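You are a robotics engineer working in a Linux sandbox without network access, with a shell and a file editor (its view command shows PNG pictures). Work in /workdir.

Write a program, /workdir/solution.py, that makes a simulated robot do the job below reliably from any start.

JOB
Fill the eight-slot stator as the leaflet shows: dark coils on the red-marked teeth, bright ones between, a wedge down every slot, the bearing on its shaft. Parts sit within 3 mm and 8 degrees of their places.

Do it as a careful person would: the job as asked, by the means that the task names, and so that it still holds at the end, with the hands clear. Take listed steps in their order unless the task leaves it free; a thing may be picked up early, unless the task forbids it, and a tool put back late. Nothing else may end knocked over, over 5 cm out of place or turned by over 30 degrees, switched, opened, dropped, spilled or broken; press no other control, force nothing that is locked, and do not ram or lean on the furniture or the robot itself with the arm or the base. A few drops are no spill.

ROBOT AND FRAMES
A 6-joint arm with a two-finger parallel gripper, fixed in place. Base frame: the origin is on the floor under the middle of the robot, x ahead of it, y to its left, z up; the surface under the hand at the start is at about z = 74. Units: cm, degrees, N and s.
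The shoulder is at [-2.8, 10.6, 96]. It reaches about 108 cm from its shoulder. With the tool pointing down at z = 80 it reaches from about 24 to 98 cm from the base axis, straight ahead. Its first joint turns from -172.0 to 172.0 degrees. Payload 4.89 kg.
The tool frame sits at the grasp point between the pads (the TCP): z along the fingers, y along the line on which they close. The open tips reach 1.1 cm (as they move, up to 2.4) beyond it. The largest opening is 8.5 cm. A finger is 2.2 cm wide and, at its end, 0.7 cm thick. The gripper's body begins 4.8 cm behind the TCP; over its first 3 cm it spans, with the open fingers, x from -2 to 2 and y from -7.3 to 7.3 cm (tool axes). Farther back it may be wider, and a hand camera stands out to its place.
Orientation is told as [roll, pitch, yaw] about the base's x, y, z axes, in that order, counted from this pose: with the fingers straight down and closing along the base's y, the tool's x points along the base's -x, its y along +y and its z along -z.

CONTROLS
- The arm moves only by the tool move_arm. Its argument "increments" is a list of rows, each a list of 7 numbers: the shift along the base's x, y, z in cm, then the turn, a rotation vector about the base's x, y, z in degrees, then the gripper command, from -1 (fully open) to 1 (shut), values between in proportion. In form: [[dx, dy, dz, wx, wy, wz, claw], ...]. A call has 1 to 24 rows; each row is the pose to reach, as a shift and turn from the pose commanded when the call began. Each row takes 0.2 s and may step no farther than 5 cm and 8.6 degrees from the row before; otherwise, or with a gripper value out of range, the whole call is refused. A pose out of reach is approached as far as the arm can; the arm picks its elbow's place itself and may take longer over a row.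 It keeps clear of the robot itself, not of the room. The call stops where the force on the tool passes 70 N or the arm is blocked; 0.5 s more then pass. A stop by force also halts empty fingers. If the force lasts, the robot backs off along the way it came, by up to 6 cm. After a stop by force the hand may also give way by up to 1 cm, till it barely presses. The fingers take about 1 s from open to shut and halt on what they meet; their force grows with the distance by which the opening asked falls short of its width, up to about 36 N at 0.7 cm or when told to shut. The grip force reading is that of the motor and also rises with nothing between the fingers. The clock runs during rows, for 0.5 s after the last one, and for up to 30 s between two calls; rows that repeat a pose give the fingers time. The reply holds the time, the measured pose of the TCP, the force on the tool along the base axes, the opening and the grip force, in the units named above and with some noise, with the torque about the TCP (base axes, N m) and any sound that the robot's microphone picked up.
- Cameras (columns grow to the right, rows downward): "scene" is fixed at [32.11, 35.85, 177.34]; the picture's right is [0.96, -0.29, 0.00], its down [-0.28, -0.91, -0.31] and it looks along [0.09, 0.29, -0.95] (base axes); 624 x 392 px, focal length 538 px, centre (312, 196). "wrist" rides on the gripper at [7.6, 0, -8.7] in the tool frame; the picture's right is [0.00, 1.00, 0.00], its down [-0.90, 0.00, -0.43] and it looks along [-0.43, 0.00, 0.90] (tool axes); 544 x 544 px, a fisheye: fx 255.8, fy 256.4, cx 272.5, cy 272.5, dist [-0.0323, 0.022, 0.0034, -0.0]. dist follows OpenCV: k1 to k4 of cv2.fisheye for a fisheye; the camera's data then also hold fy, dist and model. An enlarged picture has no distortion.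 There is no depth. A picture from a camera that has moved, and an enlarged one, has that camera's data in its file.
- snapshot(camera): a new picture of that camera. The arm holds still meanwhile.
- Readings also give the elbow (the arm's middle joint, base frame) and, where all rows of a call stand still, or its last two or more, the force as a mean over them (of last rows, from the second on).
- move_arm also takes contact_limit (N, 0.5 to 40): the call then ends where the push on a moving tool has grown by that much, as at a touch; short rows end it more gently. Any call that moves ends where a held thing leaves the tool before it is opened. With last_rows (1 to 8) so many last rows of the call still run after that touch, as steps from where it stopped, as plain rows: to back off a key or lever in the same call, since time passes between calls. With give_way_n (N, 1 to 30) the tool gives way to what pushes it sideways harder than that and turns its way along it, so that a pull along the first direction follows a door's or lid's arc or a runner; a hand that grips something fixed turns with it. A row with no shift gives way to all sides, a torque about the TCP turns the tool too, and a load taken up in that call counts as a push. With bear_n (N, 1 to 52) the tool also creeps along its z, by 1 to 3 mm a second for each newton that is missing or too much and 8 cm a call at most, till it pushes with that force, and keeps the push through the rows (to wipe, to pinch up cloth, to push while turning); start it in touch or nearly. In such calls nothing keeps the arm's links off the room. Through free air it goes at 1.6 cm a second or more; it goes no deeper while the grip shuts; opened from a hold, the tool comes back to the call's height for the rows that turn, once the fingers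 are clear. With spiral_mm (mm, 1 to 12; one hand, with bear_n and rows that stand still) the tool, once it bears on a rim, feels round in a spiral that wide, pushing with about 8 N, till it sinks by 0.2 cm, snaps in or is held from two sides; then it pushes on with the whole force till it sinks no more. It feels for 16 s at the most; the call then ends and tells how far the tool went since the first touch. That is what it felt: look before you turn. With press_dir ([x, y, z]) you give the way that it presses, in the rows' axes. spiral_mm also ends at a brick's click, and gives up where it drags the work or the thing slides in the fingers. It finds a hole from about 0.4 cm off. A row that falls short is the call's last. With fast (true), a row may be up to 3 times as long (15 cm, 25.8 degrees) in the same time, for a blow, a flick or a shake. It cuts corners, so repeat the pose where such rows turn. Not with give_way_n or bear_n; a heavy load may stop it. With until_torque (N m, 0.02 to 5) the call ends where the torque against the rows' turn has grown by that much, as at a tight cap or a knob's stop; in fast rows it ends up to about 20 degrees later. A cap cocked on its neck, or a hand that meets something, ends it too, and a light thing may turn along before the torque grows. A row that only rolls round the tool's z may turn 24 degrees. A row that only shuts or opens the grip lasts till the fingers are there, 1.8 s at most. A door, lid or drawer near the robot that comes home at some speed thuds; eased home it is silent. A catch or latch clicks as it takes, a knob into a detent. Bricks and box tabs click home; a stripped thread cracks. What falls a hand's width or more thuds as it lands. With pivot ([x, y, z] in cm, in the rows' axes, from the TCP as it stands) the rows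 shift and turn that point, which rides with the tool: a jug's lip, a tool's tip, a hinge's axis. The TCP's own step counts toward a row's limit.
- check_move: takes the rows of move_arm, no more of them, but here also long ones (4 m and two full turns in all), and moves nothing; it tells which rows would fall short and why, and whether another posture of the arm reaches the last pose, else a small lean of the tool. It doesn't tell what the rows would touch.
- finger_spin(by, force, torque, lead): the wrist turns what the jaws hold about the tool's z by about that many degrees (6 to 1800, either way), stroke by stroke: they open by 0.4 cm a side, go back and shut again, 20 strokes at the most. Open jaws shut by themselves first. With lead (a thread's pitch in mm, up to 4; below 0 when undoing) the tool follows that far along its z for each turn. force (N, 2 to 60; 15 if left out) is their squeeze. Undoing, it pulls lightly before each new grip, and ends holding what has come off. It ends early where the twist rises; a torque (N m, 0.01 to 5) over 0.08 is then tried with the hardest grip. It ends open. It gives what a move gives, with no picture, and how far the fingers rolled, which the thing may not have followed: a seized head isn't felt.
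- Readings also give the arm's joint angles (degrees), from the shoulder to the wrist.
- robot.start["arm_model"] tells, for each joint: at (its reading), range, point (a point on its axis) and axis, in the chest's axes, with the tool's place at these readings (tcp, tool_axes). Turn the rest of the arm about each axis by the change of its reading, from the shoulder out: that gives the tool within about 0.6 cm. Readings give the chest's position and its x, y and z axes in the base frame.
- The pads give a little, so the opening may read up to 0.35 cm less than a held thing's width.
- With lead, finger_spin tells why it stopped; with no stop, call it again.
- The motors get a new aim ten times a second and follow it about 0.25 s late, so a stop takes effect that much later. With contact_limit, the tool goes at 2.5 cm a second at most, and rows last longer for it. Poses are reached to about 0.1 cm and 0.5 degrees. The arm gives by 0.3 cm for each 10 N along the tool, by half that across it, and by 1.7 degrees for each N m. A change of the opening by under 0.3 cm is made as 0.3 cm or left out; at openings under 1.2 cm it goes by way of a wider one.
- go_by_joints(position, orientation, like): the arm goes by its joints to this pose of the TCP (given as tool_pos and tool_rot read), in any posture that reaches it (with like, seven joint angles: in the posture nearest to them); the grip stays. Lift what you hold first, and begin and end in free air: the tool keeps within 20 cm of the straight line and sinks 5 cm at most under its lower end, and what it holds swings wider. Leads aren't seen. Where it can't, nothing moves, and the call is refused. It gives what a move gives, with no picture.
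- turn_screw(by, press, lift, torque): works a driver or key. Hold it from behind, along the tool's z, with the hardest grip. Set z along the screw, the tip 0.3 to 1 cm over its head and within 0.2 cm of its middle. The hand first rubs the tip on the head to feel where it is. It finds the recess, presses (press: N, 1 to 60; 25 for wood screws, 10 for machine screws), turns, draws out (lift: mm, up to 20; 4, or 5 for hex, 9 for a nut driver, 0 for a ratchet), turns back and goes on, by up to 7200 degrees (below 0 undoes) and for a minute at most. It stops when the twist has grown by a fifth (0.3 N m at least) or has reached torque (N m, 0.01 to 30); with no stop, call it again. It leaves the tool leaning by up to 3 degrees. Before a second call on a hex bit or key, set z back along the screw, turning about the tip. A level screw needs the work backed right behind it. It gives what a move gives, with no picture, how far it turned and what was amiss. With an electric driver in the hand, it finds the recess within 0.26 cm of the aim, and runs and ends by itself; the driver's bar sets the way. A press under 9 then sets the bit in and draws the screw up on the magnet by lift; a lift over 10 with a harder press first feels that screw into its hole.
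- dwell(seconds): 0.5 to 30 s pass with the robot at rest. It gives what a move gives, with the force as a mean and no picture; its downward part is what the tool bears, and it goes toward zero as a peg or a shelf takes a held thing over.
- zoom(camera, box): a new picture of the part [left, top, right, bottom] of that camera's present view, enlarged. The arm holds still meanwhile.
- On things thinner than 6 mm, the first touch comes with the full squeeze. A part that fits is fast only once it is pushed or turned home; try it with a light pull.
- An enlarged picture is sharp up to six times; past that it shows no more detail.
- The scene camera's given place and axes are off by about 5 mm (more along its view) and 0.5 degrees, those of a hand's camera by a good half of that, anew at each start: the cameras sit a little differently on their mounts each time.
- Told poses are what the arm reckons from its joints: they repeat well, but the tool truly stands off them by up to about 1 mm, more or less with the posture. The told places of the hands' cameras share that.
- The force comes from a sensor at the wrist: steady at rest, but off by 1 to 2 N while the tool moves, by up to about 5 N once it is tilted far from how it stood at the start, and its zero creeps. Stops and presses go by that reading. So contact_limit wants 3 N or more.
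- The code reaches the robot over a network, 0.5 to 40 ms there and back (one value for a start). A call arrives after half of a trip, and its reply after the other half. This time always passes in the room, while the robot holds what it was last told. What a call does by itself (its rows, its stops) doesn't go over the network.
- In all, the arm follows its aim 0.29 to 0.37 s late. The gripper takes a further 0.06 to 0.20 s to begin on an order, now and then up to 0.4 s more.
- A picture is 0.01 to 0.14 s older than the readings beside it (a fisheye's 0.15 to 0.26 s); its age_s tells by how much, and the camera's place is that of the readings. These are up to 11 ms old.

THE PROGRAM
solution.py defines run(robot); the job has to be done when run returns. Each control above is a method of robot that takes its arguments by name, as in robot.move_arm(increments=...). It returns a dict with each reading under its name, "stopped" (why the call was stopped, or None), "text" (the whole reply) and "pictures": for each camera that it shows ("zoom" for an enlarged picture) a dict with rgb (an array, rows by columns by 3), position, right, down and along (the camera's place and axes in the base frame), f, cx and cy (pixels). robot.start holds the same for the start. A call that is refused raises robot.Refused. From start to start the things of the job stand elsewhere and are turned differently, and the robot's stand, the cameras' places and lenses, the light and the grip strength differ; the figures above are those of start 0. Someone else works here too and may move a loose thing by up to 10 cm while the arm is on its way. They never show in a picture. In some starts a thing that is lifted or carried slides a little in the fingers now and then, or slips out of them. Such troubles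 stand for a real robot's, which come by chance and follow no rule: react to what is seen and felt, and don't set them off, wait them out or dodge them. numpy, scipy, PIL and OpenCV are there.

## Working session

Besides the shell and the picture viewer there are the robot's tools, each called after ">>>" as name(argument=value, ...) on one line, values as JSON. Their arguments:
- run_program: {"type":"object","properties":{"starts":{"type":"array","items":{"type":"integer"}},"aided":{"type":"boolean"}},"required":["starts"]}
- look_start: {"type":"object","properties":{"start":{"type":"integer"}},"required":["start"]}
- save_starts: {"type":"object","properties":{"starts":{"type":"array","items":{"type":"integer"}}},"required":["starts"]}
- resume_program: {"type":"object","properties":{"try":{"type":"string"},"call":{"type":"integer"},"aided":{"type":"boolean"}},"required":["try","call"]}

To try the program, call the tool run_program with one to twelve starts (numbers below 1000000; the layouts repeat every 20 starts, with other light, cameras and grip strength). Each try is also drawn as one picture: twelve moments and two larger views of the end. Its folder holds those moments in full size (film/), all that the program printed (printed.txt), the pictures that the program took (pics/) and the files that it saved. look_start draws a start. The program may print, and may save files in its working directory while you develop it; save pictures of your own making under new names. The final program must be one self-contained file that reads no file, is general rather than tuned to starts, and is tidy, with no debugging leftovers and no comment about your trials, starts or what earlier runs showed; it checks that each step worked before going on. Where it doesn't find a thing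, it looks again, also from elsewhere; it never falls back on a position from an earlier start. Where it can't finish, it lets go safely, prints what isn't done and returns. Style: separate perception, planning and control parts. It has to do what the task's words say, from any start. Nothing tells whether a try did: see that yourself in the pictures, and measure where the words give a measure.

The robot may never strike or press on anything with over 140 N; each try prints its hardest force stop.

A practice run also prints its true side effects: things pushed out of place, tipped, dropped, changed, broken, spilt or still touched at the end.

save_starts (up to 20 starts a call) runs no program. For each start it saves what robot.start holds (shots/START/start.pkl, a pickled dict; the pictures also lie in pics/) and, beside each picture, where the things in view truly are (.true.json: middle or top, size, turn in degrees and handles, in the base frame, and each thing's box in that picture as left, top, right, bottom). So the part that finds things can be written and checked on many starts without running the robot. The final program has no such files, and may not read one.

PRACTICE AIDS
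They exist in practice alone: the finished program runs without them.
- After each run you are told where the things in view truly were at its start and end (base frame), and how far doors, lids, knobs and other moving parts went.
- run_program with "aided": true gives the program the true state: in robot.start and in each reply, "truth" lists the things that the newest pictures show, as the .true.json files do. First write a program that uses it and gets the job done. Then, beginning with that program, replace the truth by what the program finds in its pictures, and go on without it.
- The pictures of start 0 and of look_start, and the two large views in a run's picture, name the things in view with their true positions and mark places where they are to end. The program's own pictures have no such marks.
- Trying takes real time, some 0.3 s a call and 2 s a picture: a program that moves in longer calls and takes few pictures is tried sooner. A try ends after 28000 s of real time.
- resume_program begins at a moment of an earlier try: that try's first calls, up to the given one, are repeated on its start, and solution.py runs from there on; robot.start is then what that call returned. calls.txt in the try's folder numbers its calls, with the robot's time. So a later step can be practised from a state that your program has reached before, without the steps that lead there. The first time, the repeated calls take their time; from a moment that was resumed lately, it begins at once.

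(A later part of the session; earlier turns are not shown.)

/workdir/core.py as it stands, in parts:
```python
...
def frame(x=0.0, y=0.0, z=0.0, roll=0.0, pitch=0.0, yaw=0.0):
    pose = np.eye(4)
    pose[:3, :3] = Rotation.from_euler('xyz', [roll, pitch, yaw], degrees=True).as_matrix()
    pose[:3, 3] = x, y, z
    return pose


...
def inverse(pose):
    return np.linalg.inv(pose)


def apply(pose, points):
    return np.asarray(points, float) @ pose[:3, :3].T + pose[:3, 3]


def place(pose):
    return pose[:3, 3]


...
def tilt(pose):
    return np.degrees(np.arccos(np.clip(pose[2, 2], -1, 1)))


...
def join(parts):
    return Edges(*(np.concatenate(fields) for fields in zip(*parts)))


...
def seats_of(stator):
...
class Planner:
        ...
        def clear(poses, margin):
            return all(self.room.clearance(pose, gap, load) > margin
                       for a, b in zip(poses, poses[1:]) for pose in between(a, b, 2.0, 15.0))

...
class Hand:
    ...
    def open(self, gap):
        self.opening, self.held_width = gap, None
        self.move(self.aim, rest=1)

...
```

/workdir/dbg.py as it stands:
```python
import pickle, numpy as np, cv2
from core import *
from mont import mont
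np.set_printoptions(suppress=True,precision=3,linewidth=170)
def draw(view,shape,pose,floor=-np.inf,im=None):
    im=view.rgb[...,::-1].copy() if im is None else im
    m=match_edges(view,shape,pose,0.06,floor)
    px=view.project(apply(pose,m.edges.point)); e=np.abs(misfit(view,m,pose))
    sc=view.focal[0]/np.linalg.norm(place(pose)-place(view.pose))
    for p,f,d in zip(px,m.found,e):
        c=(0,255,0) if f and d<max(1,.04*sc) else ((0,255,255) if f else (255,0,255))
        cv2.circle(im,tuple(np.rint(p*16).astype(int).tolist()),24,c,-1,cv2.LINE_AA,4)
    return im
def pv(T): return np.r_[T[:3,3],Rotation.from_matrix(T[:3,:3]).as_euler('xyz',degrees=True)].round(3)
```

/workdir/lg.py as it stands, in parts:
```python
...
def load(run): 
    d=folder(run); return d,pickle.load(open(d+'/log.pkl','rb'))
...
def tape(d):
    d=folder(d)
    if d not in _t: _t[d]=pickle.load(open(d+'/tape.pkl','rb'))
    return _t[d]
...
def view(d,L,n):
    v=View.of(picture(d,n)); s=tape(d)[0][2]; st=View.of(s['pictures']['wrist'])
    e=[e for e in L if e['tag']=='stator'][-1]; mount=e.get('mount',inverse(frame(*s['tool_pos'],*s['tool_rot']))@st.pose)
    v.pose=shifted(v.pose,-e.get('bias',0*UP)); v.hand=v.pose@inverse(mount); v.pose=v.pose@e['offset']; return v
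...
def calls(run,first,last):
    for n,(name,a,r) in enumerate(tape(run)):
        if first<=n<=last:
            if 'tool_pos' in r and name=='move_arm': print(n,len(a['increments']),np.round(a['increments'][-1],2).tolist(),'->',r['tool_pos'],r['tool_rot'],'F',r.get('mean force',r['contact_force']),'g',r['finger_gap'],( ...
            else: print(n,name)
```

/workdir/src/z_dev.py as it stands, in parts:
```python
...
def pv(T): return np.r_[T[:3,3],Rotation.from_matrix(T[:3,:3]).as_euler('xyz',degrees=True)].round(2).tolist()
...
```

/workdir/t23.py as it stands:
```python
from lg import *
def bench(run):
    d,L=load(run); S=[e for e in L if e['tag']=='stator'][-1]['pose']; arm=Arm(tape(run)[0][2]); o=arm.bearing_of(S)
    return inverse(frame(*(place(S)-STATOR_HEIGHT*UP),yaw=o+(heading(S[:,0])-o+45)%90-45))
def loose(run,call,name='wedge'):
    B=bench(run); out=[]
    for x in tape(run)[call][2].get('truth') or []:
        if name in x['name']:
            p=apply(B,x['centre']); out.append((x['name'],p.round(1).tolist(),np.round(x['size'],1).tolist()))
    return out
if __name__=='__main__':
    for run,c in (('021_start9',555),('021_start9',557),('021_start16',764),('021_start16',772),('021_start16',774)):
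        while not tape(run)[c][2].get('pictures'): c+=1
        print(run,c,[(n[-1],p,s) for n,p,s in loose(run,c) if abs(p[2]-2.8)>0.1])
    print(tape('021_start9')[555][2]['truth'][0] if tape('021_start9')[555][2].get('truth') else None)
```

View /workdir/pics/a.png

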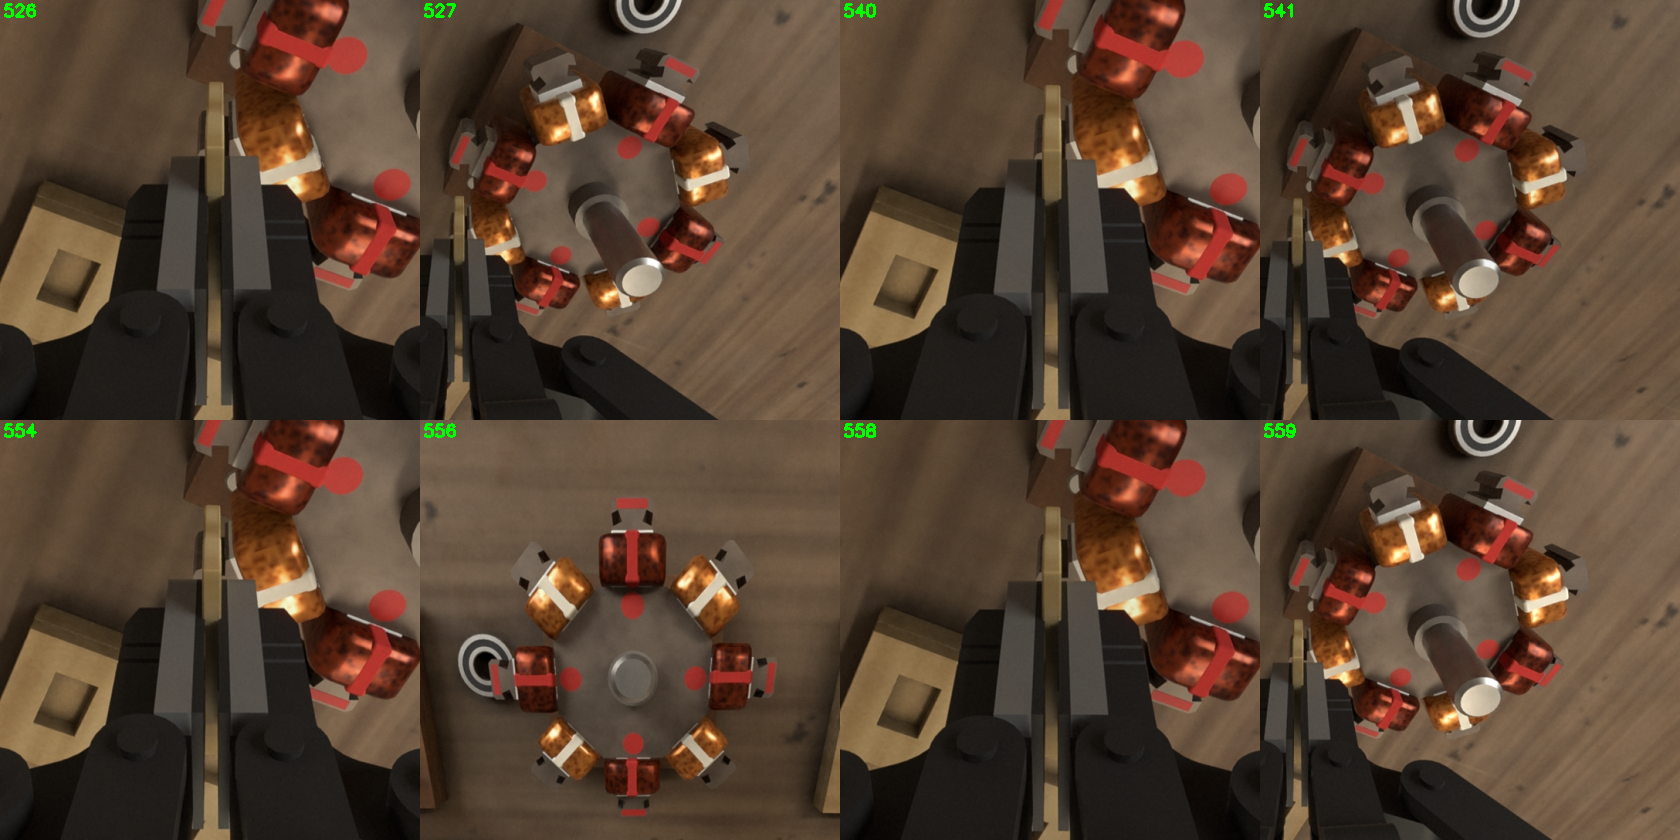

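```bash
cd /workdir; cat > t31.py <<'EOF'
from lg import *
import pickle
# collect wedge attempts with what is needed to re-estimate the radial error
data=[]
for run in sys.argv[1:]:
    d,L=load(run); kind=None; T=tape(run); S=None
    for e in L:
        t=e['tag']
        if t=='stator': S=e['pose']
        if t=='stays' and 'off' in e and e['seen']>0.35: Sprev=S; S=S@e['off']; st=e
        if t=='refit' and e['off'] is not None and e['s']>0.35: S=S@e['off']
        if t=='examine': kind=e['kind']
        if kind!='wedge': continue
        if t=='plan' and e['plan']: seat=e['plan'][3]; att=0; hold0=e['plan'][2]
        if t=='held': h=e
        if t=='press': pr=e
        if t=='enter':
            c=st['call']+2; r=T[c][2]; r2=T[c+1][2]
            data.append(dict(run=run,call=e['call'],seat=seat,att=att,out=e['out'],against=pr['against'],S=S,Sprev=Sprev,hold=h['found'],hold0=hold0,
                vs=view(d,L,st['call']),vh=view(d,L,h['call']),mouth=frame(*r['tool_pos'],*r['tool_rot']),
                path=[(frame(*T[k][2]['tool_pos'],*T[k][2]['tool_rot']),T[k][2]['contact_force']) for k in range(st['call']+1,e['call']+1)],wait=frame(*T[h['call']-1][2]['tool_pos'],*T[h['call']-1][2]['tool_rot'])))
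            att+=1
    _t=sys.modules['lg']._t; _t.clear()
pickle.dump(data,open('wedge_att.pkl','wb')); print(len(data))
EOF
python3 t31.py 022_start1 022_start13 022_start16 022_start3 022_start6 022_start9
cat > t32.py <<'EOF'
from lg import *
D=pickle.load(open('wedge_att.pkl','rb'))
OFF=[0,0.08,-0.08,0.16,-0.16,0,0]
for a in D:
    seat={s.name:s for s in seats_of(a['S'])}[a['seat']]
    def rad(H): 
        p=apply(H@a['hold'],(0,0,-1.6)); return (p-place(seat.pose))@seat.outward
    ok=a['against']<6 and a['out']<1.7
    print(a['run'][4:],a['call'],a['seat'][-1],'want %+.2f'%OFF[a['att']],'wait %+.2f'%rad(a['wait']),' '.join('%+.2f'%rad(p) for p,f in a['path'][:2]+a['path'][4:7:2]),'OK' if ok else 'miss %.2f'%a['out'])
EOF
python3 t32.py | awk 'NR%1==0' | head -90
```

```text
80
start1 723 1 want +0.00 wait -0.09 -0.06 -0.06 -0.06 -0.08 OK
start1 791 8 want +0.00 wait +0.03 -0.09 -0.08 -0.06 -0.05 OK
start1 896 2 want +0.00 wait -0.17 +0.00 +0.02 +0.04 +0.02 OK
start1 941 7 want +0.00 wait -0.03 +0.01 -0.01 +0.00 -0.01 OK
start1 1052 4 want +0.00 wait +0.20 +0.07 +0.04 +0.04 +0.05 OK
start1 1098 5 want +0.00 wait -0.00 +0.02 +0.02 +0.03 +0.02 OK
start1 1219 3 want +0.00 wait +0.01 +0.02 +0.02 +0.00 +0.01 OK
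start1 1264 6 want +0.00 wait -0.16 +0.06 +0.03 +0.05 +0.06 OK
start13 481 1 want +0.00 wait -0.17 -0.04 -0.04 -0.04 -0.04 OK
start13 674 8 want +0.00 wait -0.02 -0.01 -0.01 -0.02 -0.02 OK
start13 816 2 want +0.00 wait +0.06 +0.02 +0.00 +0.04 +0.03 OK
start13 881 7 want +0.00 wait -0.06 -0.05 -0.05 -0.05 -0.08 OK
start13 926 5 want +0.00 wait -0.05 -0.00 -0.01 -0.01 -0.00 OK
start13 972 4 want +0.00 wait -0.10 +0.03 +0.03 +0.01 +0.02 OK
start13 1019 3 want +0.00 wait +0.07 +0.03 +0.03 -0.02 -0.01 OK
start13 1241 6 want +0.00 wait +0.05 +0.05 +0.05 +0.05 +0.07 miss 1.73
start13 1256 6 want +0.08 wait +0.03 +0.12 +0.12 +0.11 +0.11 miss 1.72
start13 1275 6 want -0.08 wait -0.10 -0.09 -0.08 -0.10 -0.10 OK
start16 537 1 want +0.00 wait +0.19 +0.11 +0.14 +0.15 +0.15 miss 1.97
start16 551 1 want +0.08 wait +0.16 +0.18 +0.16 +0.19 +0.19 miss 1.94
start16 570 1 want -0.08 wait +0.23 -0.00 +0.02 +0.01 +0.01 OK
start16 615 8 want +0.00 wait +0.01 +0.06 +0.05 +0.05 +0.08 miss 1.88
start16 629 8 want +0.08 wait +0.08 +0.18 +0.18 +0.18 +0.17 miss 2.01
start16 647 8 want -0.08 wait -0.01 -0.03 -0.06 +0.04 +0.03 OK
start16 774 2 want +0.00 wait +0.05 +0.14 +0.12 +0.14 +0.13 miss 1.90
start16 788 2 want +0.08 wait +0.14 +0.22 +0.23 +0.21 +0.22 miss 1.90
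start16 807 2 want -0.08 wait +0.04 +0.07 +0.04 +0.06 +0.02 OK
start16 908 7 want +0.00 wait -0.07 -0.05 -0.08 -0.08 -0.08 miss 1.95
start16 923 7 want +0.08 wait -0.09 -0.03 -0.00 -0.02 -0.03 OK
start16 1070 4 want +0.00 wait -0.18 -0.13 -0.11 -0.11 -0.11 OK
start16 1210 5 want +0.00 wait -0.11 -0.16 -0.18 -0.19 -0.12 miss 1.98
start16 1224 5 want +0.08 wait -0.13 -0.16 -0.11 -0.11 -0.10 miss 1.97
start16 1242 5 want -0.08 wait -0.12 -0.32 -0.27 -0.24 -0.16 miss 1.97
start16 1256 5 want +0.16 wait -0.18 -0.00 +0.04 +0.03 +0.02 OK
start16 1340 3 want +0.00 wait -0.02 +0.01 -0.02 -0.01 -0.03 OK
start16 1442 6 want +0.00 wait -0.02 -0.00 +0.00 +0.00 +0.00 OK
start3 1274 1 want +0.00 wait +0.10 +0.10 +0.10 +0.10 +0.12 OK
start3 1320 8 want +0.00 wait +0.18 +0.28 +0.25 +0.25 +0.26 miss 1.82
start3 1543 8 want +0.00 wait +0.22 +0.29 +0.31 +0.31 +0.31 miss 1.95
start3 1557 8 want +0.08 wait +0.33 +0.38 +0.36 +0.36 +0.33 miss 1.97
start3 1575 8 want -0.08 wait +0.25 +0.28 +0.26 +0.25 +0.26 miss 2.07
start3 1589 8 want +0.16 wait +0.30 +0.50 +0.51 +0.52 +0.50 miss 1.96
start3 1604 8 want -0.16 wait +0.28 +0.14 +0.15 +0.11 +0.12 miss 1.70
start3 1839 8 want +0.00 wait +0.07 +0.10 +0.11 +0.11 +0.12 miss 1.69
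start3 2196 8 want +0.00 wait -0.03 +0.03 +0.02 +0.04 -0.00 miss 1.71
start3 2608 8 want +0.00 wait +0.06 +0.17 +0.17 +0.16 +0.15 miss 1.93
start3 2622 8 want +0.08 wait +0.17 +0.28 +0.28 +0.27 +0.28 miss 1.93
start3 2641 8 want -0.08 wait +0.15 +0.09 +0.06 +0.05 +0.06 miss 1.65
start3 2866 8 want +0.00 wait -0.01 +0.08 +0.07 +0.07 +0.08 OK
start3 3040 2 want +0.00 wait -0.09 -0.11 -0.11 -0.12 -0.10 OK
start3 3231 7 want +0.00 wait +0.19 +0.25 +0.26 +0.24 +0.24 miss 1.99
start3 3246 7 want +0.08 wait +0.23 +0.33 +0.33 +0.32 +0.32 miss 1.88
start3 3264 7 want -0.08 wait +0.19 +0.16 +0.18 +0.17 +0.16 miss 1.97
start3 3279 7 want +0.16 wait +0.22 +0.34 +0.35 +0.33 +0.45 miss 1.81
start3 3294 7 want -0.16 wait +0.28 +0.04 +0.07 +0.05 +0.05 OK
start3 3434 5 want +0.00 wait -0.04 +0.10 +0.07 +0.10 +0.07 OK
start3 3561 4 want +0.00 wait -0.07 -0.14 -0.11 -0.13 -0.12 miss 1.99
start3 3575 4 want +0.08 wait -0.17 -0.10 -0.07 -0.08 -0.06 OK
start6 704 1 want +0.00 wait -0.07 -0.08 -0.10 -0.06 -0.08 OK
start6 835 8 want +0.00 wait +0.01 +0.04 +0.04 +0.05 +0.05 OK
start6 947 2 want +0.00 wait -0.25 -0.14 -0.12 -0.13 -0.12 OK
start6 1059 7 want +0.00 wait -0.08 -0.02 +0.04 +0.01 +0.02 OK
start6 1179 4 want +0.00 wait +0.03 -0.01 -0.01 -0.01 -0.00 OK
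start6 1278 5 want +0.00 wait -0.02 -0.04 -0.05 -0.05 -0.02 OK
start6 1323 3 want +0.00 wait -0.04 +0.05 +0.03 +0.04 +0.01 OK
start6 1464 6 want +0.00 wait -0.05 -0.05 -0.02 -0.03 -0.04 OK
start9 498 1 want +0.00 wait -0.05 +0.05 +0.04 +0.01 +0.05 miss 1.65
start9 542 8 want +0.00 wait +0.13 +0.18 +0.17 +0.16 +0.17 miss 2.03
start9 556 8 want +0.08 wait +0.17 +0.24 +0.23 +0.24 +0.25 miss 1.91
start9 575 8 want -0.08 wait +0.14 +0.05 +0.05 +0.03 +0.03 OK
start9 657 2 want +0.00 wait -0.19 -0.17 -0.16 -0.16 -0.17 miss 1.98
start9 672 2 want +0.08 wait -0.17 -0.00 -0.04 -0.02 -0.04 OK
start9 716 7 want +0.00 wait +0.21 +0.22 +0.21 +0.23 +0.21 miss 1.89
start9 729 7 want +0.08 wait +0.21 +0.31 +0.29 +0.32 +0.32 miss 1.88
start9 747 7 want -0.08 wait +0.23 +0.12 +0.12 +0.10 +0.13 miss 1.71
start9 1244 7 want +0.00 wait -0.03 -0.02 -0.05 -0.06 -0.03 OK
start9 1373 5 want +0.00 wait +0.01 +0.03 +0.05 +0.02 +0.04 OK
start9 1417 4 want +0.00 wait -0.00 +0.03 +0.02 -0.01 -0.00 OK
start9 1498 3 want +0.00 wait -0.09 +0.00 +0.03 +0.03 +0.01 OK
start9 1629 6 want +0.00 wait +0.04 +0.04 +0.06 +0.03 +0.05 OK
```

```bash
cd /workdir; python3 - <<'EOF'
from t23 import *
run='022_start3'; d,L=load(run); B=bench(run)
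def at(p): return np.round(place(B@p),1).tolist()
for e in L:
    if e['call']>1000: break
    if e['tag']=='survey':
        print(e['call'],'survey leaflet',e['leaflet'] and (pv(B@e['leaflet'][0]),round(e['leaflet'][1],1)),[(at(p),round(s,2)) for n,p,s in e['parts'] if n=='wedge'])
    if e['call']>420:
        if e['tag']=='examine' and e['found'] and e['found'][0][1]>0.75: print(e['call'],'ex',at(e['was']),at(e['found'][0][0]),round(e['found'][0][1],2),np.round(e['found'][0][0][2,:3],2))
        if e['tag'] in('gone','lost','forced','down'): print(e['call'],e['tag'])
        if e['tag']=='plan': print(e['call'],'plan',e['plan'] and e['plan'][3])
print(loose(run,691))
EOF
```

```text
26 survey leaflet (array([20.04 , -4.841,  0.   ,  0.   ,  0.   , -2.757]), np.float64(25.9)) [([5.6, -31.0, 2.7], np.float64(1.0)), ([5.6, -26.0, 2.7], np.float64(0.99)), ([5.4, -16.1, 2.7], np.float64(0.99)), ([5.6, -21.0, 2.8], np.float64(0.98)), ([-1.4, -26.0, 2.8], np.float64(0.88)), ([-1.4, -21.0, 2.7], np.float64(0.88)), ([-1.4, -16.0, 2.7], np.float64(0.87)), ([-1.4, -31.0, 2.8], np.float64(0.85))]
449 ex [-1.8, 15.9, 3.4] [-1.5, 16.0, 3.3] 0.9 [0. 0. 1.]
449 plan tooth 2
455 forced
455 lost
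464 ex [-1.7, 15.9, 3.3] [-1.5, 16.0, 3.3] 0.9 [0. 0. 1.]
468 ex [-1.5, 16.0, 3.3] [-1.5, 16.0, 3.3] 0.89 [ 0.01 -0.    1.  ]
468 plan tooth 2
512 ex [-1.7, 25.9, 3.3] [-1.6, 25.9, 3.4] 0.9 [0. 0. 1.]
512 plan tooth 8
557 ex [5.2, 20.9, 3.4] [5.4, 21.0, 3.3] 0.89 [0. 0. 1.]
557 plan tooth 6
601 ex [5.2, 30.9, 3.4] [5.4, 31.0, 3.4] 0.88 [0. 0. 1.]
601 plan tooth 4
647 ex [-1.4, -21.0, 2.7] [-1.3, -21.0, 2.7] 1.0 [-0. -0.  1.]
647 plan slot 1
654 lost
671 ex [14.1, -5.1, 1.4] [14.2, -5.0, 1.5] 0.96 [-0.  0. -1.]
675 ex [-1.4, -26.0, 2.8] [-1.3, -26.0, 2.7] 0.96 [-0. -0.  1.]
675 plan slot 1
682 forced
682 lost
691 ex [12.0, -5.4, 0.0] [14.2, -5.0, 1.4] 0.9 [-0. -0. -1.]
711 ex [-1.3, -13.9, 1.1] [-1.4, -16.0, 2.8] 1.0 [-0.  0.  1.]
743 ex [12.1, -5.1, 2.4] [14.2, -5.0, 1.5] 0.96 [ 0. -0. -1.]
767 ex [-2.3, -28.9, 1.9] [-1.4, -31.0, 2.8] 1.0 [-0.01 -0.01  1.  ]
795 ex [-1.4, -16.0, 2.7] [-1.4, -16.0, 2.7] 1.0 [-0. -0.  1.]
795 plan slot 1
802 forced
802 lost
811 ex [12.1, -5.4, 0.1] [14.2, -5.0, 1.5] 0.92 [-0. -0. -1.]
827 ex [-1.8, -15.9, 2.7] [-1.5, -15.9, 2.8] 0.96 [ 0.   -0.17  0.99]
840 ex [-2.0, -13.3, 2.2] [-1.5, -15.9, 2.6] 0.97 [-0.01 -0.16  0.99]
880 ex [10.9, -5.9, 2.1] [12.1, -5.3, 0.1] 0.86 [ 0.  1. -0.]
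884 ex [12.1, -5.3, 0.1] [14.2, -5.0, 1.5] 0.92 [-0. -0. -1.]
884 gone
898 survey leaflet (array([20.003, -4.839,  0.   ,  0.   ,  0.   , -2.757]), np.float64(25.9)) [([5.6, -31.0, 2.8], np.float64(1.0)), ([5.6, -21.0, 2.8], np.float64(1.0)), ([5.6, -26.0, 2.8], np.float64(0.99)), ([5.4, -16.1, 2.8], np.float64(0.99)), ([-1.4, -31.0, 2.8], np.float64(0.86)), ([-1.8, -16.0, 2.8], np.float64(0.69))]
906 ex [12.0, -5.3, 0.2] [14.2, -5.0, 1.5] 0.95 [-0. -0. -1.]
930 ex [-1.9, -15.7, 4.4] [-1.5, -16.0, 2.8] 0.98 [-0.   -0.17  0.99]
930 gone
944 survey leaflet (array([20.077, -4.843,  0.   ,  0.   ,  0.   , -2.757]), np.float64(25.9)) [([5.6, -31.0, 2.8], np.float64(1.0)), ([5.6, -26.0, 2.7], np.float64(1.0)), ([5.4, -16.1, 2.7], np.float64(1.0)), ([5.6, -21.0, 2.7], np.float64(0.99)), ([-1.4, -31.0, 2.8], np.float64(0.86)), ([-1.8, -15.9, 2.8], np.float64(0.68))]
952 ex [12.1, -5.4, 0.1] [14.2, -5.0, 1.5] 0.92 [-0. -0. -1.]
956 ex [10.9, -5.9, 2.1] [12.1, -5.3, 0.1] 0.86 [ 0.  1. -0.]
960 ex [12.1, -5.3, 0.1] [14.2, -5.0, 1.5] 0.9 [-0. -0. -1.]
960 gone
974 survey leaflet (array([20.04 , -4.841,  0.   ,  0.   ,  0.   , -2.757]), np.float64(25.9)) [([5.6, -31.1, 2.6], np.float64(1.0)), ([5.6, -21.0, 2.6], np.float64(1.0)), ([5.4, -16.0, 2.8], np.float64(0.98)), ([5.6, -26.0, 2.6], np.float64(0.95)), ([-1.4, -31.0, 2.7], np.float64(0.87)), ([-1.8, -15.9, 2.6], np.float64(0.72))]
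982 ex [12.0, -5.3, 0.1] [14.2, -5.0, 1.5] 0.95 [-0. -0. -1.]
[('broad bamboo wedge', [-1.3, -16.1, 2.8], [0.3, 3.8, 3.2]), ('broad bamboo wedge', [14.3, -5.1, 1.6], [0.3, 3.8, 3.2]), ('broad bamboo wedge', [12.2, -5.4, 0.1], [0.3, 3.8, 3.2]), ('broad bamboo wedge', [-1.2, -31.1, 2.8], [0.3, 3.8, 3.2]), ('broad bamboo wedge', [5.6, -16.1, 2.8], [0.3, 3.8, 3.2]), ('broad bamboo wedge', [5.7, -21.1, 2.8], [0.3, 3.8, 3.2]), ('broad bamboo wedge', [5.7, -26.0, 2.8], [0.3, 3.8, 3.2]), ('broad bamboo wedge', [5.7, -31.1, 2.8], [0.3, 3.8, 3.2])]
```

```bash
cd /workdir; cat > t33.py <<'EOF'
from lg import *
for run in sys.argv[1:]:
    d,L=load(run); kind=None; T=tape(run); cur=None
    for e in L:
        t=e['tag']
        if t=='examine':
            kind=e['kind']
        if kind!='wedge': continue
        if t=='plan' and e['plan']: pl=e['plan']; part=e['part']
        if t=='holdfit': hf=e
        if t=='held': h=e
        if t=='down':
            H=frame(*h['reply']['tool_pos'],*h['reply']['tool_rot']); W=H@h['hold']
            tr=min((x for x in h['truth'] if 'wedge' in x['name']),key=lambda x:np.linalg.norm(np.array(x['centre'])-place(W)))
            nxt=next(k for k in range(e['call'],len(T)) if T[k][2].get('pictures'))
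            t2=min((x for x in T[nxt][2]['truth'] if 'wedge' in x['name']),key=lambda x:np.linalg.norm(np.array(x['centre'])[:2]-place(W)[:2]))
            dd=(np.array(t2['centre'])-place(W))@W[:3,1]*np.sign(W[:3,1]@H[:3,2])
            print(run[2:],e['call'],'a%d'%pl[1],'l%.0f/%.0f'%(tilt(pl[0]),tilt(H)),'want',np.round(W[2,:3],1),'tilt',tr['tilt'],'off',np.round((np.array(tr['centre'])-place(W))@W[:3,:3],1),'kept',round(pv(inverse(h['hold'])@hf['kept'][0])[3+(0 if pl[1]==0 else 2 if pl[1]==2 else 1)],1),round(hf['kept'][1],2),'mv',round(pv(inverse(h['hold'])@hf['moved'][0])[3+(0 if pl[1]==0 else 2 if pl[1]==2 else 1)],1),round(hf['moved'][1],2),'left %.2f'%e['left'],'FELL %+.1f'%dd if t2['foot_top_z'][1]-t2['foot_top_z'][0]<1 else 'stands')
    sys.modules['lg']._t.clear()
EOF
python3 t33.py 022_start1 022_start13 022_start16 022_start3 022_start6 022_start9 | sort -k3,3 -s | cut -c1-150
```

```text
2_start1 1193 a0 l46/44 want [0. 0. 1.] tilt 1 off [-0.   0.  -0.1] kept -0.2 0.73 mv 4.5 0.75 left 0.92 stands
2_start13 648 a0 l30/60 want [-0.  0.  1.] tilt 1 off [-0.  -0.  -0.1] kept -0.5 0.35 mv -29.1 0.85 left 0.69 stands
2_start13 790 a0 l46/44 want [-0. -0.  1.] tilt 1 off [0.  0.1 0. ] kept 0.4 0.58 mv 2.8 0.58 left 0.64 stands
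2_start13 1100 a0 l46/44 want [0. 0. 1.] tilt 1 off [-0.  0. -0.] kept -0.3 0.29 mv 28.8 0.34 left 0.75 stands
2_start16 865 a0 l16/10 want [ 0. -0.  1.] tilt 6 off [ 0.2 -0.2 -0.2] kept -0.8 0.19 mv 25.6 0.59 left 1.00 FELL -1.8
2_start16 883 a0 l46/44 want [0. 0. 1.] tilt 0 off [-0.   0.   0.1] kept 0.5 0.45 mv 5.5 0.52 left 0.57 stands
2_start16 984 a0 l46/45 want [ 0. -0.  1.] tilt 2 off [ 0.1  0.  -0.2] kept -0.3 0.62 mv 3.2 0.65 left 0.90 FELL -1.8
2_start16 1002 a0 l46/44 want [-0.  0.  1.] tilt 2 off [ 0.1  0.  -0.2] kept -0.0 0.65 mv 4.4 0.68 left 0.92 FELL -1.7
2_start16 1020 a0 l46/44 want [-0. -0.  1.] tilt 3 off [ 0.  -0.  -0.2] kept 0.4 0.29 mv 4.5 0.69 left 0.94 stands
2_start16 1130 a0 l46/44 want [0. 0. 1.] tilt 3 off [0.  0.  0.1] kept -0.6 0.41 mv -12.6 1.0 left 0.62 FELL -1.7
2_start16 1148 a0 l46/44 want [-0. -0.  1.] tilt 1 off [ 0.  -0.  -0.2] kept -0.2 0.64 mv 1.5 0.67 left 0.85 FELL +1.6
2_start16 1167 a0 l46/44 want [0. 0. 1.] tilt 1 off [ 0.  -0.   0.1] kept 0.2 0.41 mv 4.0 0.43 left 0.60 FELL -1.6
2_start16 1186 a0 l46/44 want [ 0. -0.  1.] tilt 1 off [-0.  -0.   0.1] kept 0.2 0.38 mv 4.7 0.4 left 0.61 stands
2_start16 1400 a0 l8/8 want [0. 1. 0.] tilt 90 off [-0.1 -0.  -0.2] kept 0.5 0.89 mv 0.5 0.86 left 0.63 FELL -2.9
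2_start16 1417 a0 l46/44 want [-0. -0.  1.] tilt 1 off [-0.1  0.  -0.1] kept 0.5 0.75 mv 4.8 0.76 left 0.83 stands
2_start3 1211 a0 l46/44 want [0. 0. 1.] tilt 0 off [-0.   0.1  0.1] kept 0.8 0.75 mv 3.0 0.79 left 0.53 FELL +1.7
2_start3 1229 a0 l46/44 want [ 0. -0.  1.] tilt 1 off [ 0.  -0.  -0.2] kept 0.4 0.13 mv 2.1 0.59 left 0.77 FELL +1.7
2_start3 1248 a0 l46/44 want [-0. -0.  1.] tilt 0 off [0.  0.1 0.1] kept 0.6 0.73 mv 1.2 0.74 left 0.50 stands
2_start3 1645 a0 l0/1 want [0. 0. 1.] tilt 3 off [0.1 0.  0.3] kept -1.1 0.92 mv -1.2 0.97 left 0.32 FELL +1.5
2_start3 1663 a0 l46/44 want [-0. -0.  1.] tilt 0 off [-0.  -0.  -0.3] kept 0.1 0.15 mv 6.9 0.67 left 0.92 FELL +1.7
2_start3 1813 a0 l46/44 want [ 0. -0.  1.] tilt 1 off [-0.   0.1 -0. ] kept 0.6 0.78 mv 1.8 0.78 left 0.55 stands
2_start3 2006 a0 l38/52 want [-0.  0.  1.] tilt 1 off [-0.   0.1 -0. ] kept 0.1 0.61 mv -21.0 1.0 left 0.57 FELL +1.6
2_start3 2526 a0 l46/44 want [0. 0. 1.] tilt 2 off [-0.   0.1  0.1] kept 0.6 0.76 mv 1.6 0.78 left 0.48 FELL -1.4
2_start3 2545 a0 l46/44 want [0. 0. 1.] tilt 2 off [0.  0.  0.1] kept 0.6 0.78 mv 1.7 0.79 left 0.49 FELL -1.4
2_start3 2564 a0 l46/44 want [0. 0. 1.] tilt 1 off [-0.   0.1  0.2] kept 0.9 0.79 mv 2.3 0.81 left 0.44 FELL -1.6
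2_start3 2583 a0 l46/44 want [ 0. -0.  1.] tilt 2 off [-0.   0.1  0.2] kept 0.7 0.77 mv 1.3 0.79 left 0.42 stands
2_start3 2703 a0 l46/44 want [0. 0. 1.] tilt 1 off [0.  0.1 0.2] kept 0.6 0.72 mv 1.8 0.74 left 0.44 FELL -1.5
2_start3 2722 a0 l46/44 want [-0. -0.  1.] tilt 1 off [-0.   0.1  0.1] kept 0.9 0.86 mv 3.9 0.83 left 0.51 stands
2_start3 3372 a0 l24/66 want [-0.  0.  1.] tilt 3 off [-0.   0.  -0.2] kept -0.7 0.51 mv -26.6 0.55 left 0.77 FELL +1.7
2_start3 3390 a0 l46/44 want [0. 0. 1.] tilt 1 off [ 0.  -0.1 -0.2] kept 0.1 0.12 mv 5.2 0.55 left 0.86 FELL -1.7
2_start3 3408 a0 l46/44 want [-0. -0.  1.] tilt 1 off [ 0.1  0.  -0.2] kept 0.4 0.13 mv 5.5 0.61 left 0.81 stands
2_start6 791 a0 l46/44 want [-0. -0.  1.] tilt 1 off [ 0.  -0.1  0. ] kept 0.5 0.67 mv 3.4 0.71 left 0.56 FELL +1.7
2_start6 809 a0 l46/44 want [ 0. -0.  1.] tilt 0 off [-0.1  0.  -0.2] kept -0.6 0.37 mv 24.2 0.38 left 0.81 stands
2_start6 921 a0 l46/44 want [0. 0. 1.] tilt 0 off [0.  0.  0.1] kept 0.8 0.66 mv 3.4 0.69 left 0.55 stands
2_start6 1135 a0 l46/44 want [-0. -0.  1.] tilt 0 off [-0.  0.  0.] kept 0.1 0.47 mv 5.8 0.51 left 0.65 FELL -1.7
2_start6 1153 a0 l46/44 want [0. 0. 1.] tilt 0 off [-0.1 -0.  -0.1] kept 0.0 0.27 mv 26.0 0.3 left 0.67 stands
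2_start6 1235 a0 l24/66 want [-0.  0.  1.] tilt 1 off [-0.  -0.  -0.1] kept 0.2 0.35 mv -29.9 0.46 left 0.71 FELL -1.6
2_start6 1252 a0 l46/44 want [0. 0. 1.] tilt 1 off [ 0.   0.  -0.2] kept 0.4 0.44 mv 2.0 0.48 left 0.78 stands
2_start6 1421 a0 l8/8 want [-0.  1.  0.] tilt 90 off [ 0.1 -0.  -0. ] kept 0.9 0.88 mv 0.8 0.88 left 0.68 FELL -3.0
2_start6 1438 a0 l46/44 want [0. 0. 1.] tilt 0 off [-0.  -0.  -0.1] kept 0.4 0.7 mv 3.0 0.71 left 0.67 stands
2_start9 632 a0 l24/66 want [ 0. -0.  1.] tilt 0 off [-0.   0.  -0.2] kept -1.7 0.59 mv -0.9 0.6 left 0.79 stands
2_start9 1278 a0 l16/16 want [-0. -0.  1.] tilt 3 off [-0.   0.  -0.1] kept 5.8 0.85 mv 6.7 0.85 left 0.80 FELL -1.5
2_start9 1295 a0 l46/44 want [0. 0. 1.] tilt 1 off [-0.1  0.1 -0.1] kept 0.3 0.74 mv 2.4 0.79 left 0.70 FELL +1.6
2_start9 1313 a0 l46/44 want [-0. -0.  1.] tilt 1 off [ 0.  -0.  -0.1] kept 0.4 0.78 mv 4.0 0.78 left 0.68 FELL +1.5
2_start9 1330 a0 l46/44 want [ 0. -0.  1.] tilt 0 off [-0.   0.1 -0.1] kept 0.1 0.64 mv 3.6 0.69 left 0.68 FELL +1.7
2_start9 1347 a0 l46/44 want [-0.  0.  1.] tilt 1 off [ 0.1 -0.  -0.1] kept -0.1 0.73 mv 1.0 0.76 left 0.71 stands
2_start9 1472 a0 l46/44 want [0. 0. 1.] tilt 0 off [ 0.  -0.1 -0. ] kept 0.1 0.8 mv 2.2 0.79 left 0.62 stands
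2_start9 1552 a0 l24/67 want [ 0. -0.  1.] tilt 1 off [-0.  -0.  -0.2] kept -0.9 0.64 mv -0.6 0.67 left 0.79 FELL +1.7
2_start9 1570 a0 l46/44 want [-0.  0.  1.] tilt 1 off [ 0.  -0.1 -0.1] kept 0.2 0.85 mv 2.2 0.85 left 0.69 FELL +1.6
2_start9 1587 a0 l46/44 want [0. 0. 1.] tilt 0 off [-0.1  0.  -0. ] kept 0.2 0.74 mv 1.8 0.78 left 0.73 FELL -1.6
2_start9 1604 a0 l46/44 want [0. 0. 1.] tilt 0 off [-0.   0.  -0.1] kept 0.6 0.58 mv 3.6 0.71 left 0.77 stands
2_start1 658 a1 l18/12 want [ 0. -0.  1.] tilt 0 off [-0.2  0.   0.2] kept 0.9 0.59 mv 4.9 0.67 left 0.71 stands
2_start1 695 a1 l38/45 want [-0. -0.  1.] tilt 1 off [0.  0.1 0.2] kept 0.2 0.37 mv 20.3 0.74 left 0.66 stands
2_start1 761 a1 l0/0 want [ 0. -0.  1.] tilt 0 off [ 0.2 -0.1  0.2] kept 0.1 0.58 mv -11.9 0.73 left 0.63 stands
2_start1 868 a1 l38/45 want [-0.  0.  1.] tilt 0 off [0.1 0.  0.2] kept -0.4 0.28 mv 6.5 0.65 left 0.58 stands
2_start1 1024 a1 l38/46 want [-0. -0.  1.] tilt 1 off [ 0.  -0.   0.1] kept -0.9 0.41 mv -2.7 0.62 left 0.65 stands
2_start1 1155 a1 l54/43 want [ 1.  -0.   0.1] tilt 83 off [-0.   0.  -0.1] kept -0.8 0.49 mv 14.7 0.51 left 0.43 stands
2_start1 1174 a1 l38/45 want [-0.  0.  1.] tilt 0 off [ 0.1 -0.   0.2] kept -0.1 0.3 mv 6.7 0.59 left 0.64 FELL +1.7
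2_start13 1079 a1 l11/2 want [ 0. -0.  1.] tilt 2 off [ 0.1 -0.1  0.1] kept -1.4 0.57 mv -1.0 0.64 left 0.57 FELL +1.6
2_start13 1173 a1 l0/0 want [-0.  0. -1.] tilt 158 off [0.  0.  0.3] kept -0.0 0.5 mv 25.5 0.76 left 1.52 stands
2_start13 1193 a1 l46/51 want [-1.   0.   0.1] tilt 84 off [-0.1 -0.  -0.1] kept -0.4 0.76 mv -23.2 1.0 left 0.40 stands
2_start13 1213 a1 l38/45 want [ 0. -0.  1.] tilt 0 off [0.2 0.  0.2] kept 1.1 0.57 mv -0.6 0.47 left 0.61 stands
2_start16 722 a1 l38/45 want [ 0. -0.  1.] tilt 0 off [-0.1  0.  -0.1] kept -0.5 0.25 mv -7.1 0.73 left 0.81 stands
2_start16 745 a1 l0/0 want [-0. -0.  1.] tilt 0 off [-0.2  0.   0. ] kept -0.1 0.42 mv -10.8 0.67 left 0.64 stands
2_start16 962 a1 l0/0 want [-0.  0.  1.] tilt 0 off [-0.1 -0.  -0. ] kept 0.7 0.51 mv -25.5 0.63 left 0.69 FELL +1.8
2_start16 1040 a1 l0/0 want [ 0. -0.  1.] tilt 0 off [-0.3 -0.   0.2] kept 0.1 0.44 mv -11.6 0.63 left 0.55 stands
2_start3 1191 a1 l13/5 want [-1.   0.   0.1] tilt 13 off [-0.1 -0.1 -0. ] kept -0.5 0.68 mv 1.4 0.63 left 0.31 FELL -1.5
2_start3 1516 a1 l38/45 want [0. 0. 1.] tilt 0 off [ 0.2 -0.  -0.2] kept 1.8 0.59 mv 6.0 0.72 left 0.75 stands
2_start3 2168 a1 l38/45 want [ 0. -0.  1.] tilt 0 off [0.2 0.  0. ] kept -1.2 0.54 mv 8.6 0.73 left 0.60 stands
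2_start3 2351 a1 l38/45 want [ 0. -0.  1.] tilt 0 off [ 0.2  0.  -0.1] kept 0.1 0.6 mv -4.6 0.76 left 0.60 stands
2_start3 2503 a1 l0/0 want [0. 0. 1.] tilt 1 off [ 0.2 -0.1  0.1] kept 0.2 0.41 mv -0.7 0.73 left 0.47 FELL -1.6
2_start3 2682 a1 l1/0 want [-0.  0.  1.] tilt 1 off [ 0.2 -0.1  0.1] kept 0.2 0.44 mv -12.4 0.75 left 0.52 FELL +1.5
2_start3 3333 a1 l62/35 want [1.  0.  0.1] tilt 83 off [ 0.1 -0.   0.1] kept 0.9 0.34 mv -14.3 0.54 left 0.28 stands
2_start3 3352 a1 l38/45 want [0. 0. 1.] tilt 0 off [ 0.2 -0.   0.2] kept 0.9 0.52 mv 12.7 0.64 left 0.38 FELL -1.7
2_start3 3471 a1 l0/0 want [ 0. -0. -1.] tilt 180 off [ 0.2  0.1 -0.1] kept 2.1 0.81 mv -17.1 0.83 left 0.52 stands
2_start3 3492 a1 l30/67 want [-1.  -0.   0.1] tilt 83 off [ 0.2  0.1 -0.1] kept -0.4 0.69 mv -27.2 0.89 left 0.55 stands
2_start3 3511 a1 l38/45 want [-0.  0.  1.] tilt 0 off [ 0.  -0.   0.3] kept 2.3 0.52 mv 7.2 0.68 left 0.33 stands
2_start3 3533 a1 l0/0 want [ 0. -0.  1.] tilt 0 off [ 0.3 -0.   0.1] kept -1.1 0.53 mv -9.3 0.58 left 0.45 stands
2_start6 640 a1 l38/45 want [ 0. -0.  1.] tilt 0 off [0.1 0.  0.1] kept 0.4 0.6 mv 5.6 0.71 left 0.57 FELL -1.8
2_start6 676 a1 l38/45 want [0. 0. 1.] tilt 0 off [ 0.2 -0.   0. ] kept 0.0 0.62 mv 6.5 0.76 left 0.61 stands
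2_start6 1031 a1 l38/45 want [-0. -0.  1.] tilt 1 off [ 0.1 -0.   0.1] kept 0.3 0.62 mv 9.5 0.78 left 0.58 stands
2_start9 468 a1 l0/0 want [-0. -0.  1.] tilt 0 off [0.1 0.1 0.1] kept 0.2 0.49 mv -26.3 0.73 left 0.51 stands
2_start9 1216 a1 l24/6 want [-1.   0.   0.1] tilt 6 off [-0.3  0.1 -0.3] kept -0.1 0.56 mv 20.5 0.65 left 0.00 stands
2_start1 679 a2 l46/44 want [-1.   0.   0.1] tilt 83 off [-0.1  0.  -0. ] kept 0.3 0.58 mv 8.5 0.59 left 0.50 stands
2_start1 851 a2 l38/52 want [1.  0.  0.1] tilt 84 off [-0.1 -0.   0. ] kept -0.2 0.64 mv 6.3 0.74 left 0.62 stands
2_start1 1007 a2 l54/37 want [-1.  -0.   0.1] tilt 83 off [-0.1 -0.   0. ] kept 0.6 0.47 mv 20.7 0.55 left 0.47 stands
2_start13 733 a2 l8/8 want [ 0.  1. -0.] tilt 90 off [ 0.2  0.  -0.1] kept -1.0 0.58 mv 8.5 0.62 left 0.63 FELL -3.0
2_start16 706 a2 l30/60 want [-1.   0.   0.1] tilt 83 off [-0.2 -0.   0. ] kept -0.4 0.56 mv -4.3 0.62 left 0.65 stands
2_start3 1500 a2 l38/52 want [-1.   0.   0.1] tilt 83 off [-0.  -0.1 -0. ] kept -0.3 0.71 mv -1.1 0.73 left 0.36 stands
2_start3 2152 a2 l38/53 want [-1.   0.   0.1] tilt 84 off [ 0.1 -0.1 -0. ] kept -0.7 0.66 mv -3.1 0.67 left 0.46 stands
2_start3 2334 a2 l30/60 want [-1.   0.   0.1] tilt 84 off [ 0.2 -0.   0. ] kept -1.2 0.54 mv -7.7 0.75 left 0.52 stands
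2_start6 623 a2 l46/45 want [-1.  -0.   0.1] tilt 83 off [ 0.2 -0.  -0.1] kept -0.7 0.48 mv -14.1 0.91 left 0.54 stands
2_start6 659 a2 l38/53 want [-1.  -0.   0.1] tilt 83 off [ 0.1  0.  -0. ] kept -0.6 0.43 mv -5.1 0.67 left 0.54 stands
2_start6 773 a2 l8/8 want [-0.  1.  0.] tilt 90 off [ 0.1 -0.   0. ] kept -3.4 0.68 mv -7.5 0.79 left 0.64 FELL -3.0
2_start6 903 a2 l16/16 want [0. 1. 0.] tilt 89 off [ 0.1 -0.1  0. ] kept -2.4 0.67 mv -9.2 0.82 left 0.65 FELL -3.1
2_start6 1014 a2 l38/53 want [-1.  -0.   0.1] tilt 83 off [ 0.1 -0.   0. ] kept -0.9 0.57 mv -23.5 0.81 left 0.50 stands
```

```bash
cd /workdir; python3 - <<'EOF'
from lg import *
calls('022_start9',1292,1298); calls('022_start9',1344,1349); calls('022_start16',959,966)
print(tape('022_start9')[1295][2]['text'][:600])
EOF
```

```text
1292 14 [-2.7, 8.29, 0.03, -85.43, -27.59, 0.07, 1.0] -> [41.19, 13.77, 80.59] [0.1, -43.6, -72.1] F [-0.18, 2.45, 0.49] g 3.83  
1293 zoom
1294 2 [-0.0, 0.0, -1.0, -0.0, -0.0, 0.0, 1.0] -> [41.2, 13.78, 79.63] [0.1, -43.6, -72.1] F [0.0, 2.8, 0.5] g 3.83  
1295 21 [0.0, -0.0, -2.1, -0.0, 0.0, -0.0, 1.0] -> [41.22, 13.77, 77.68] [0.1, -43.6, -72.0] F [-0.1, 2.6, 0.7] g 3.83 stopped in row 21: the force on the tool changed by as much  
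1296 2 [0.0, 0.0, 0.0, -0.0, 0.0, 0.0, -0.13] -> [41.22, 13.77, 77.68] [0.1, -43.6, -72.1] F [-0.02, 2.79, 0.57] g 4.84  
1297 6 [-0.86, 2.63, 4.39, -0.0, -0.0, 0.0, -0.13] -> [40.26, 16.38, 82.09] [0.1, -43.6, -72.1] F [0.1, 2.7, -0.3] g 4.84  
1298 20 [5.27, -10.91, 3.88, 21.95, 43.14, 85.2, 0.7] -> [45.6, 5.53, 85.94] [-0.1, 0.0, 18.1] F [-1.24, 0.95, -0.97] g 1.31  
1344 14 [2.71, -8.31, -0.07, 86.03, 28.2, -0.05, 1.0] -> [42.55, 9.47, 80.58] [-0.2, -44.2, 108.3] F [-1.35, -0.71, -1.19] g 3.83  
1345 zoom
1346 1 [0.0, -0.0, -1.0, -0.0, -0.0, 0.0, 1.0] -> [42.55, 9.52, 79.58] [-0.2, -44.2, 108.3] F [-1.2, -1.3, -0.9] g 3.83  
1347 21 [-0.0, 0.0, -2.1, -0.0, 0.0, 0.0, 1.0] -> [42.59, 9.45, 77.66] [-0.2, -44.2, 108.3] F [-1.3, -0.7, -0.9] g 3.83 stopped in row 21: the force on the tool changed by as much  
1348 2 [0.0, 0.0, 0.0, 0.0, 0.0, -0.0, -0.13] -> [42.57, 9.48, 77.65] [-0.2, -44.7, 108.3] F [-1.23, -0.83, -1.23] g 4.84  
1349 6 [0.87, -2.67, 4.35, 0.0, -0.0, -0.0, -0.13] -> [43.4, 6.85, 82.0] [-0.2, -44.7, 108.3] F [-1.3, -0.7, -1.8] g 4.84  
959 zoom
960 1 [-0.0, -0.0, -1.0, 0.0, 0.0, -0.0, 1.0] -> [41.86, 11.93, 80.09] [0.0, 0.0, 18.3] F [-1.3, -0.5, 0.7] g 0.29  
961 21 [0.0, 0.0, -2.02, 0.0, 0.0, 0.0, 1.0] -> [41.92, 11.91, 78.11] [0.0, 0.1, 18.3] F [-1.8, 0.0, 0.0] g 0.29  
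962 6 [0.0, 0.0, -0.58, -0.0, 0.0, -0.0, 1.0] -> [41.93, 11.91, 78.11] [0.0, 0.0, 18.3] F [-1.0, 0.2, 0.5] g 0.29 stopped in row 4: the force on the tool changed by as much a 
963 2 [-0.0, -0.0, 0.0, -0.0, 0.0, -0.0, 0.7] -> [41.93, 11.91, 78.11] [0.0, 0.0, 18.3] F [-1.06, 0.25, 0.18] g 1.28  
964 3 [0.0, 0.0, 0.0, -0.0, -0.0, 0.0, 1.0] -> [41.93, 11.91, 78.11] [0.0, 0.0, 18.3] F [-1.1, 0.25, 0.14] g 0.29  
965 2 [0.0, 0.0, 0.0, -0.0, 0.0, 0.0, 0.7] -> [41.93, 11.91, 78.11] [0.0, 0.0, 18.3] F [-1.08, 0.26, 0.17] g 1.28  
966 7 [-0.01, -0.0, 5.5, -0.0, 0.0, 0.0, 0.7] -> [41.88, 11.89, 83.64] [0.0, 0.0, 18.3] F [-1.5, -0.9, -0.5] g 1.28  
time_s: 3074.5
tool_pos: [41.22, 13.77, 77.68]
tool_rot: [0.1, -43.6, -72.0]
contact_force: [-0.1, 2.6, 0.7]
moment: [-0.27, -0.04, -0.05]
finger_gap: 3.83
grasp_force: 27.3
joint angles: [26.1, 26.3, 0.0, 137.0, 155.7, 133.0, 101.1]
elbow: [22.58, 8.91, 134.1]
joints allow a turn about the tool's z of: [70.0, -270.0]
chest position: [0.01, -0.01, 96.0]
chest axes: [[1.0, 0.0, 0.0], [0.0, 1.0, 0.0], [0.0, 0.0, 1.0]]
stopped in row 21: the force on the tool changed by as much as was asked; the commanded pose now lies on the row's line, as far along as the tool got
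```

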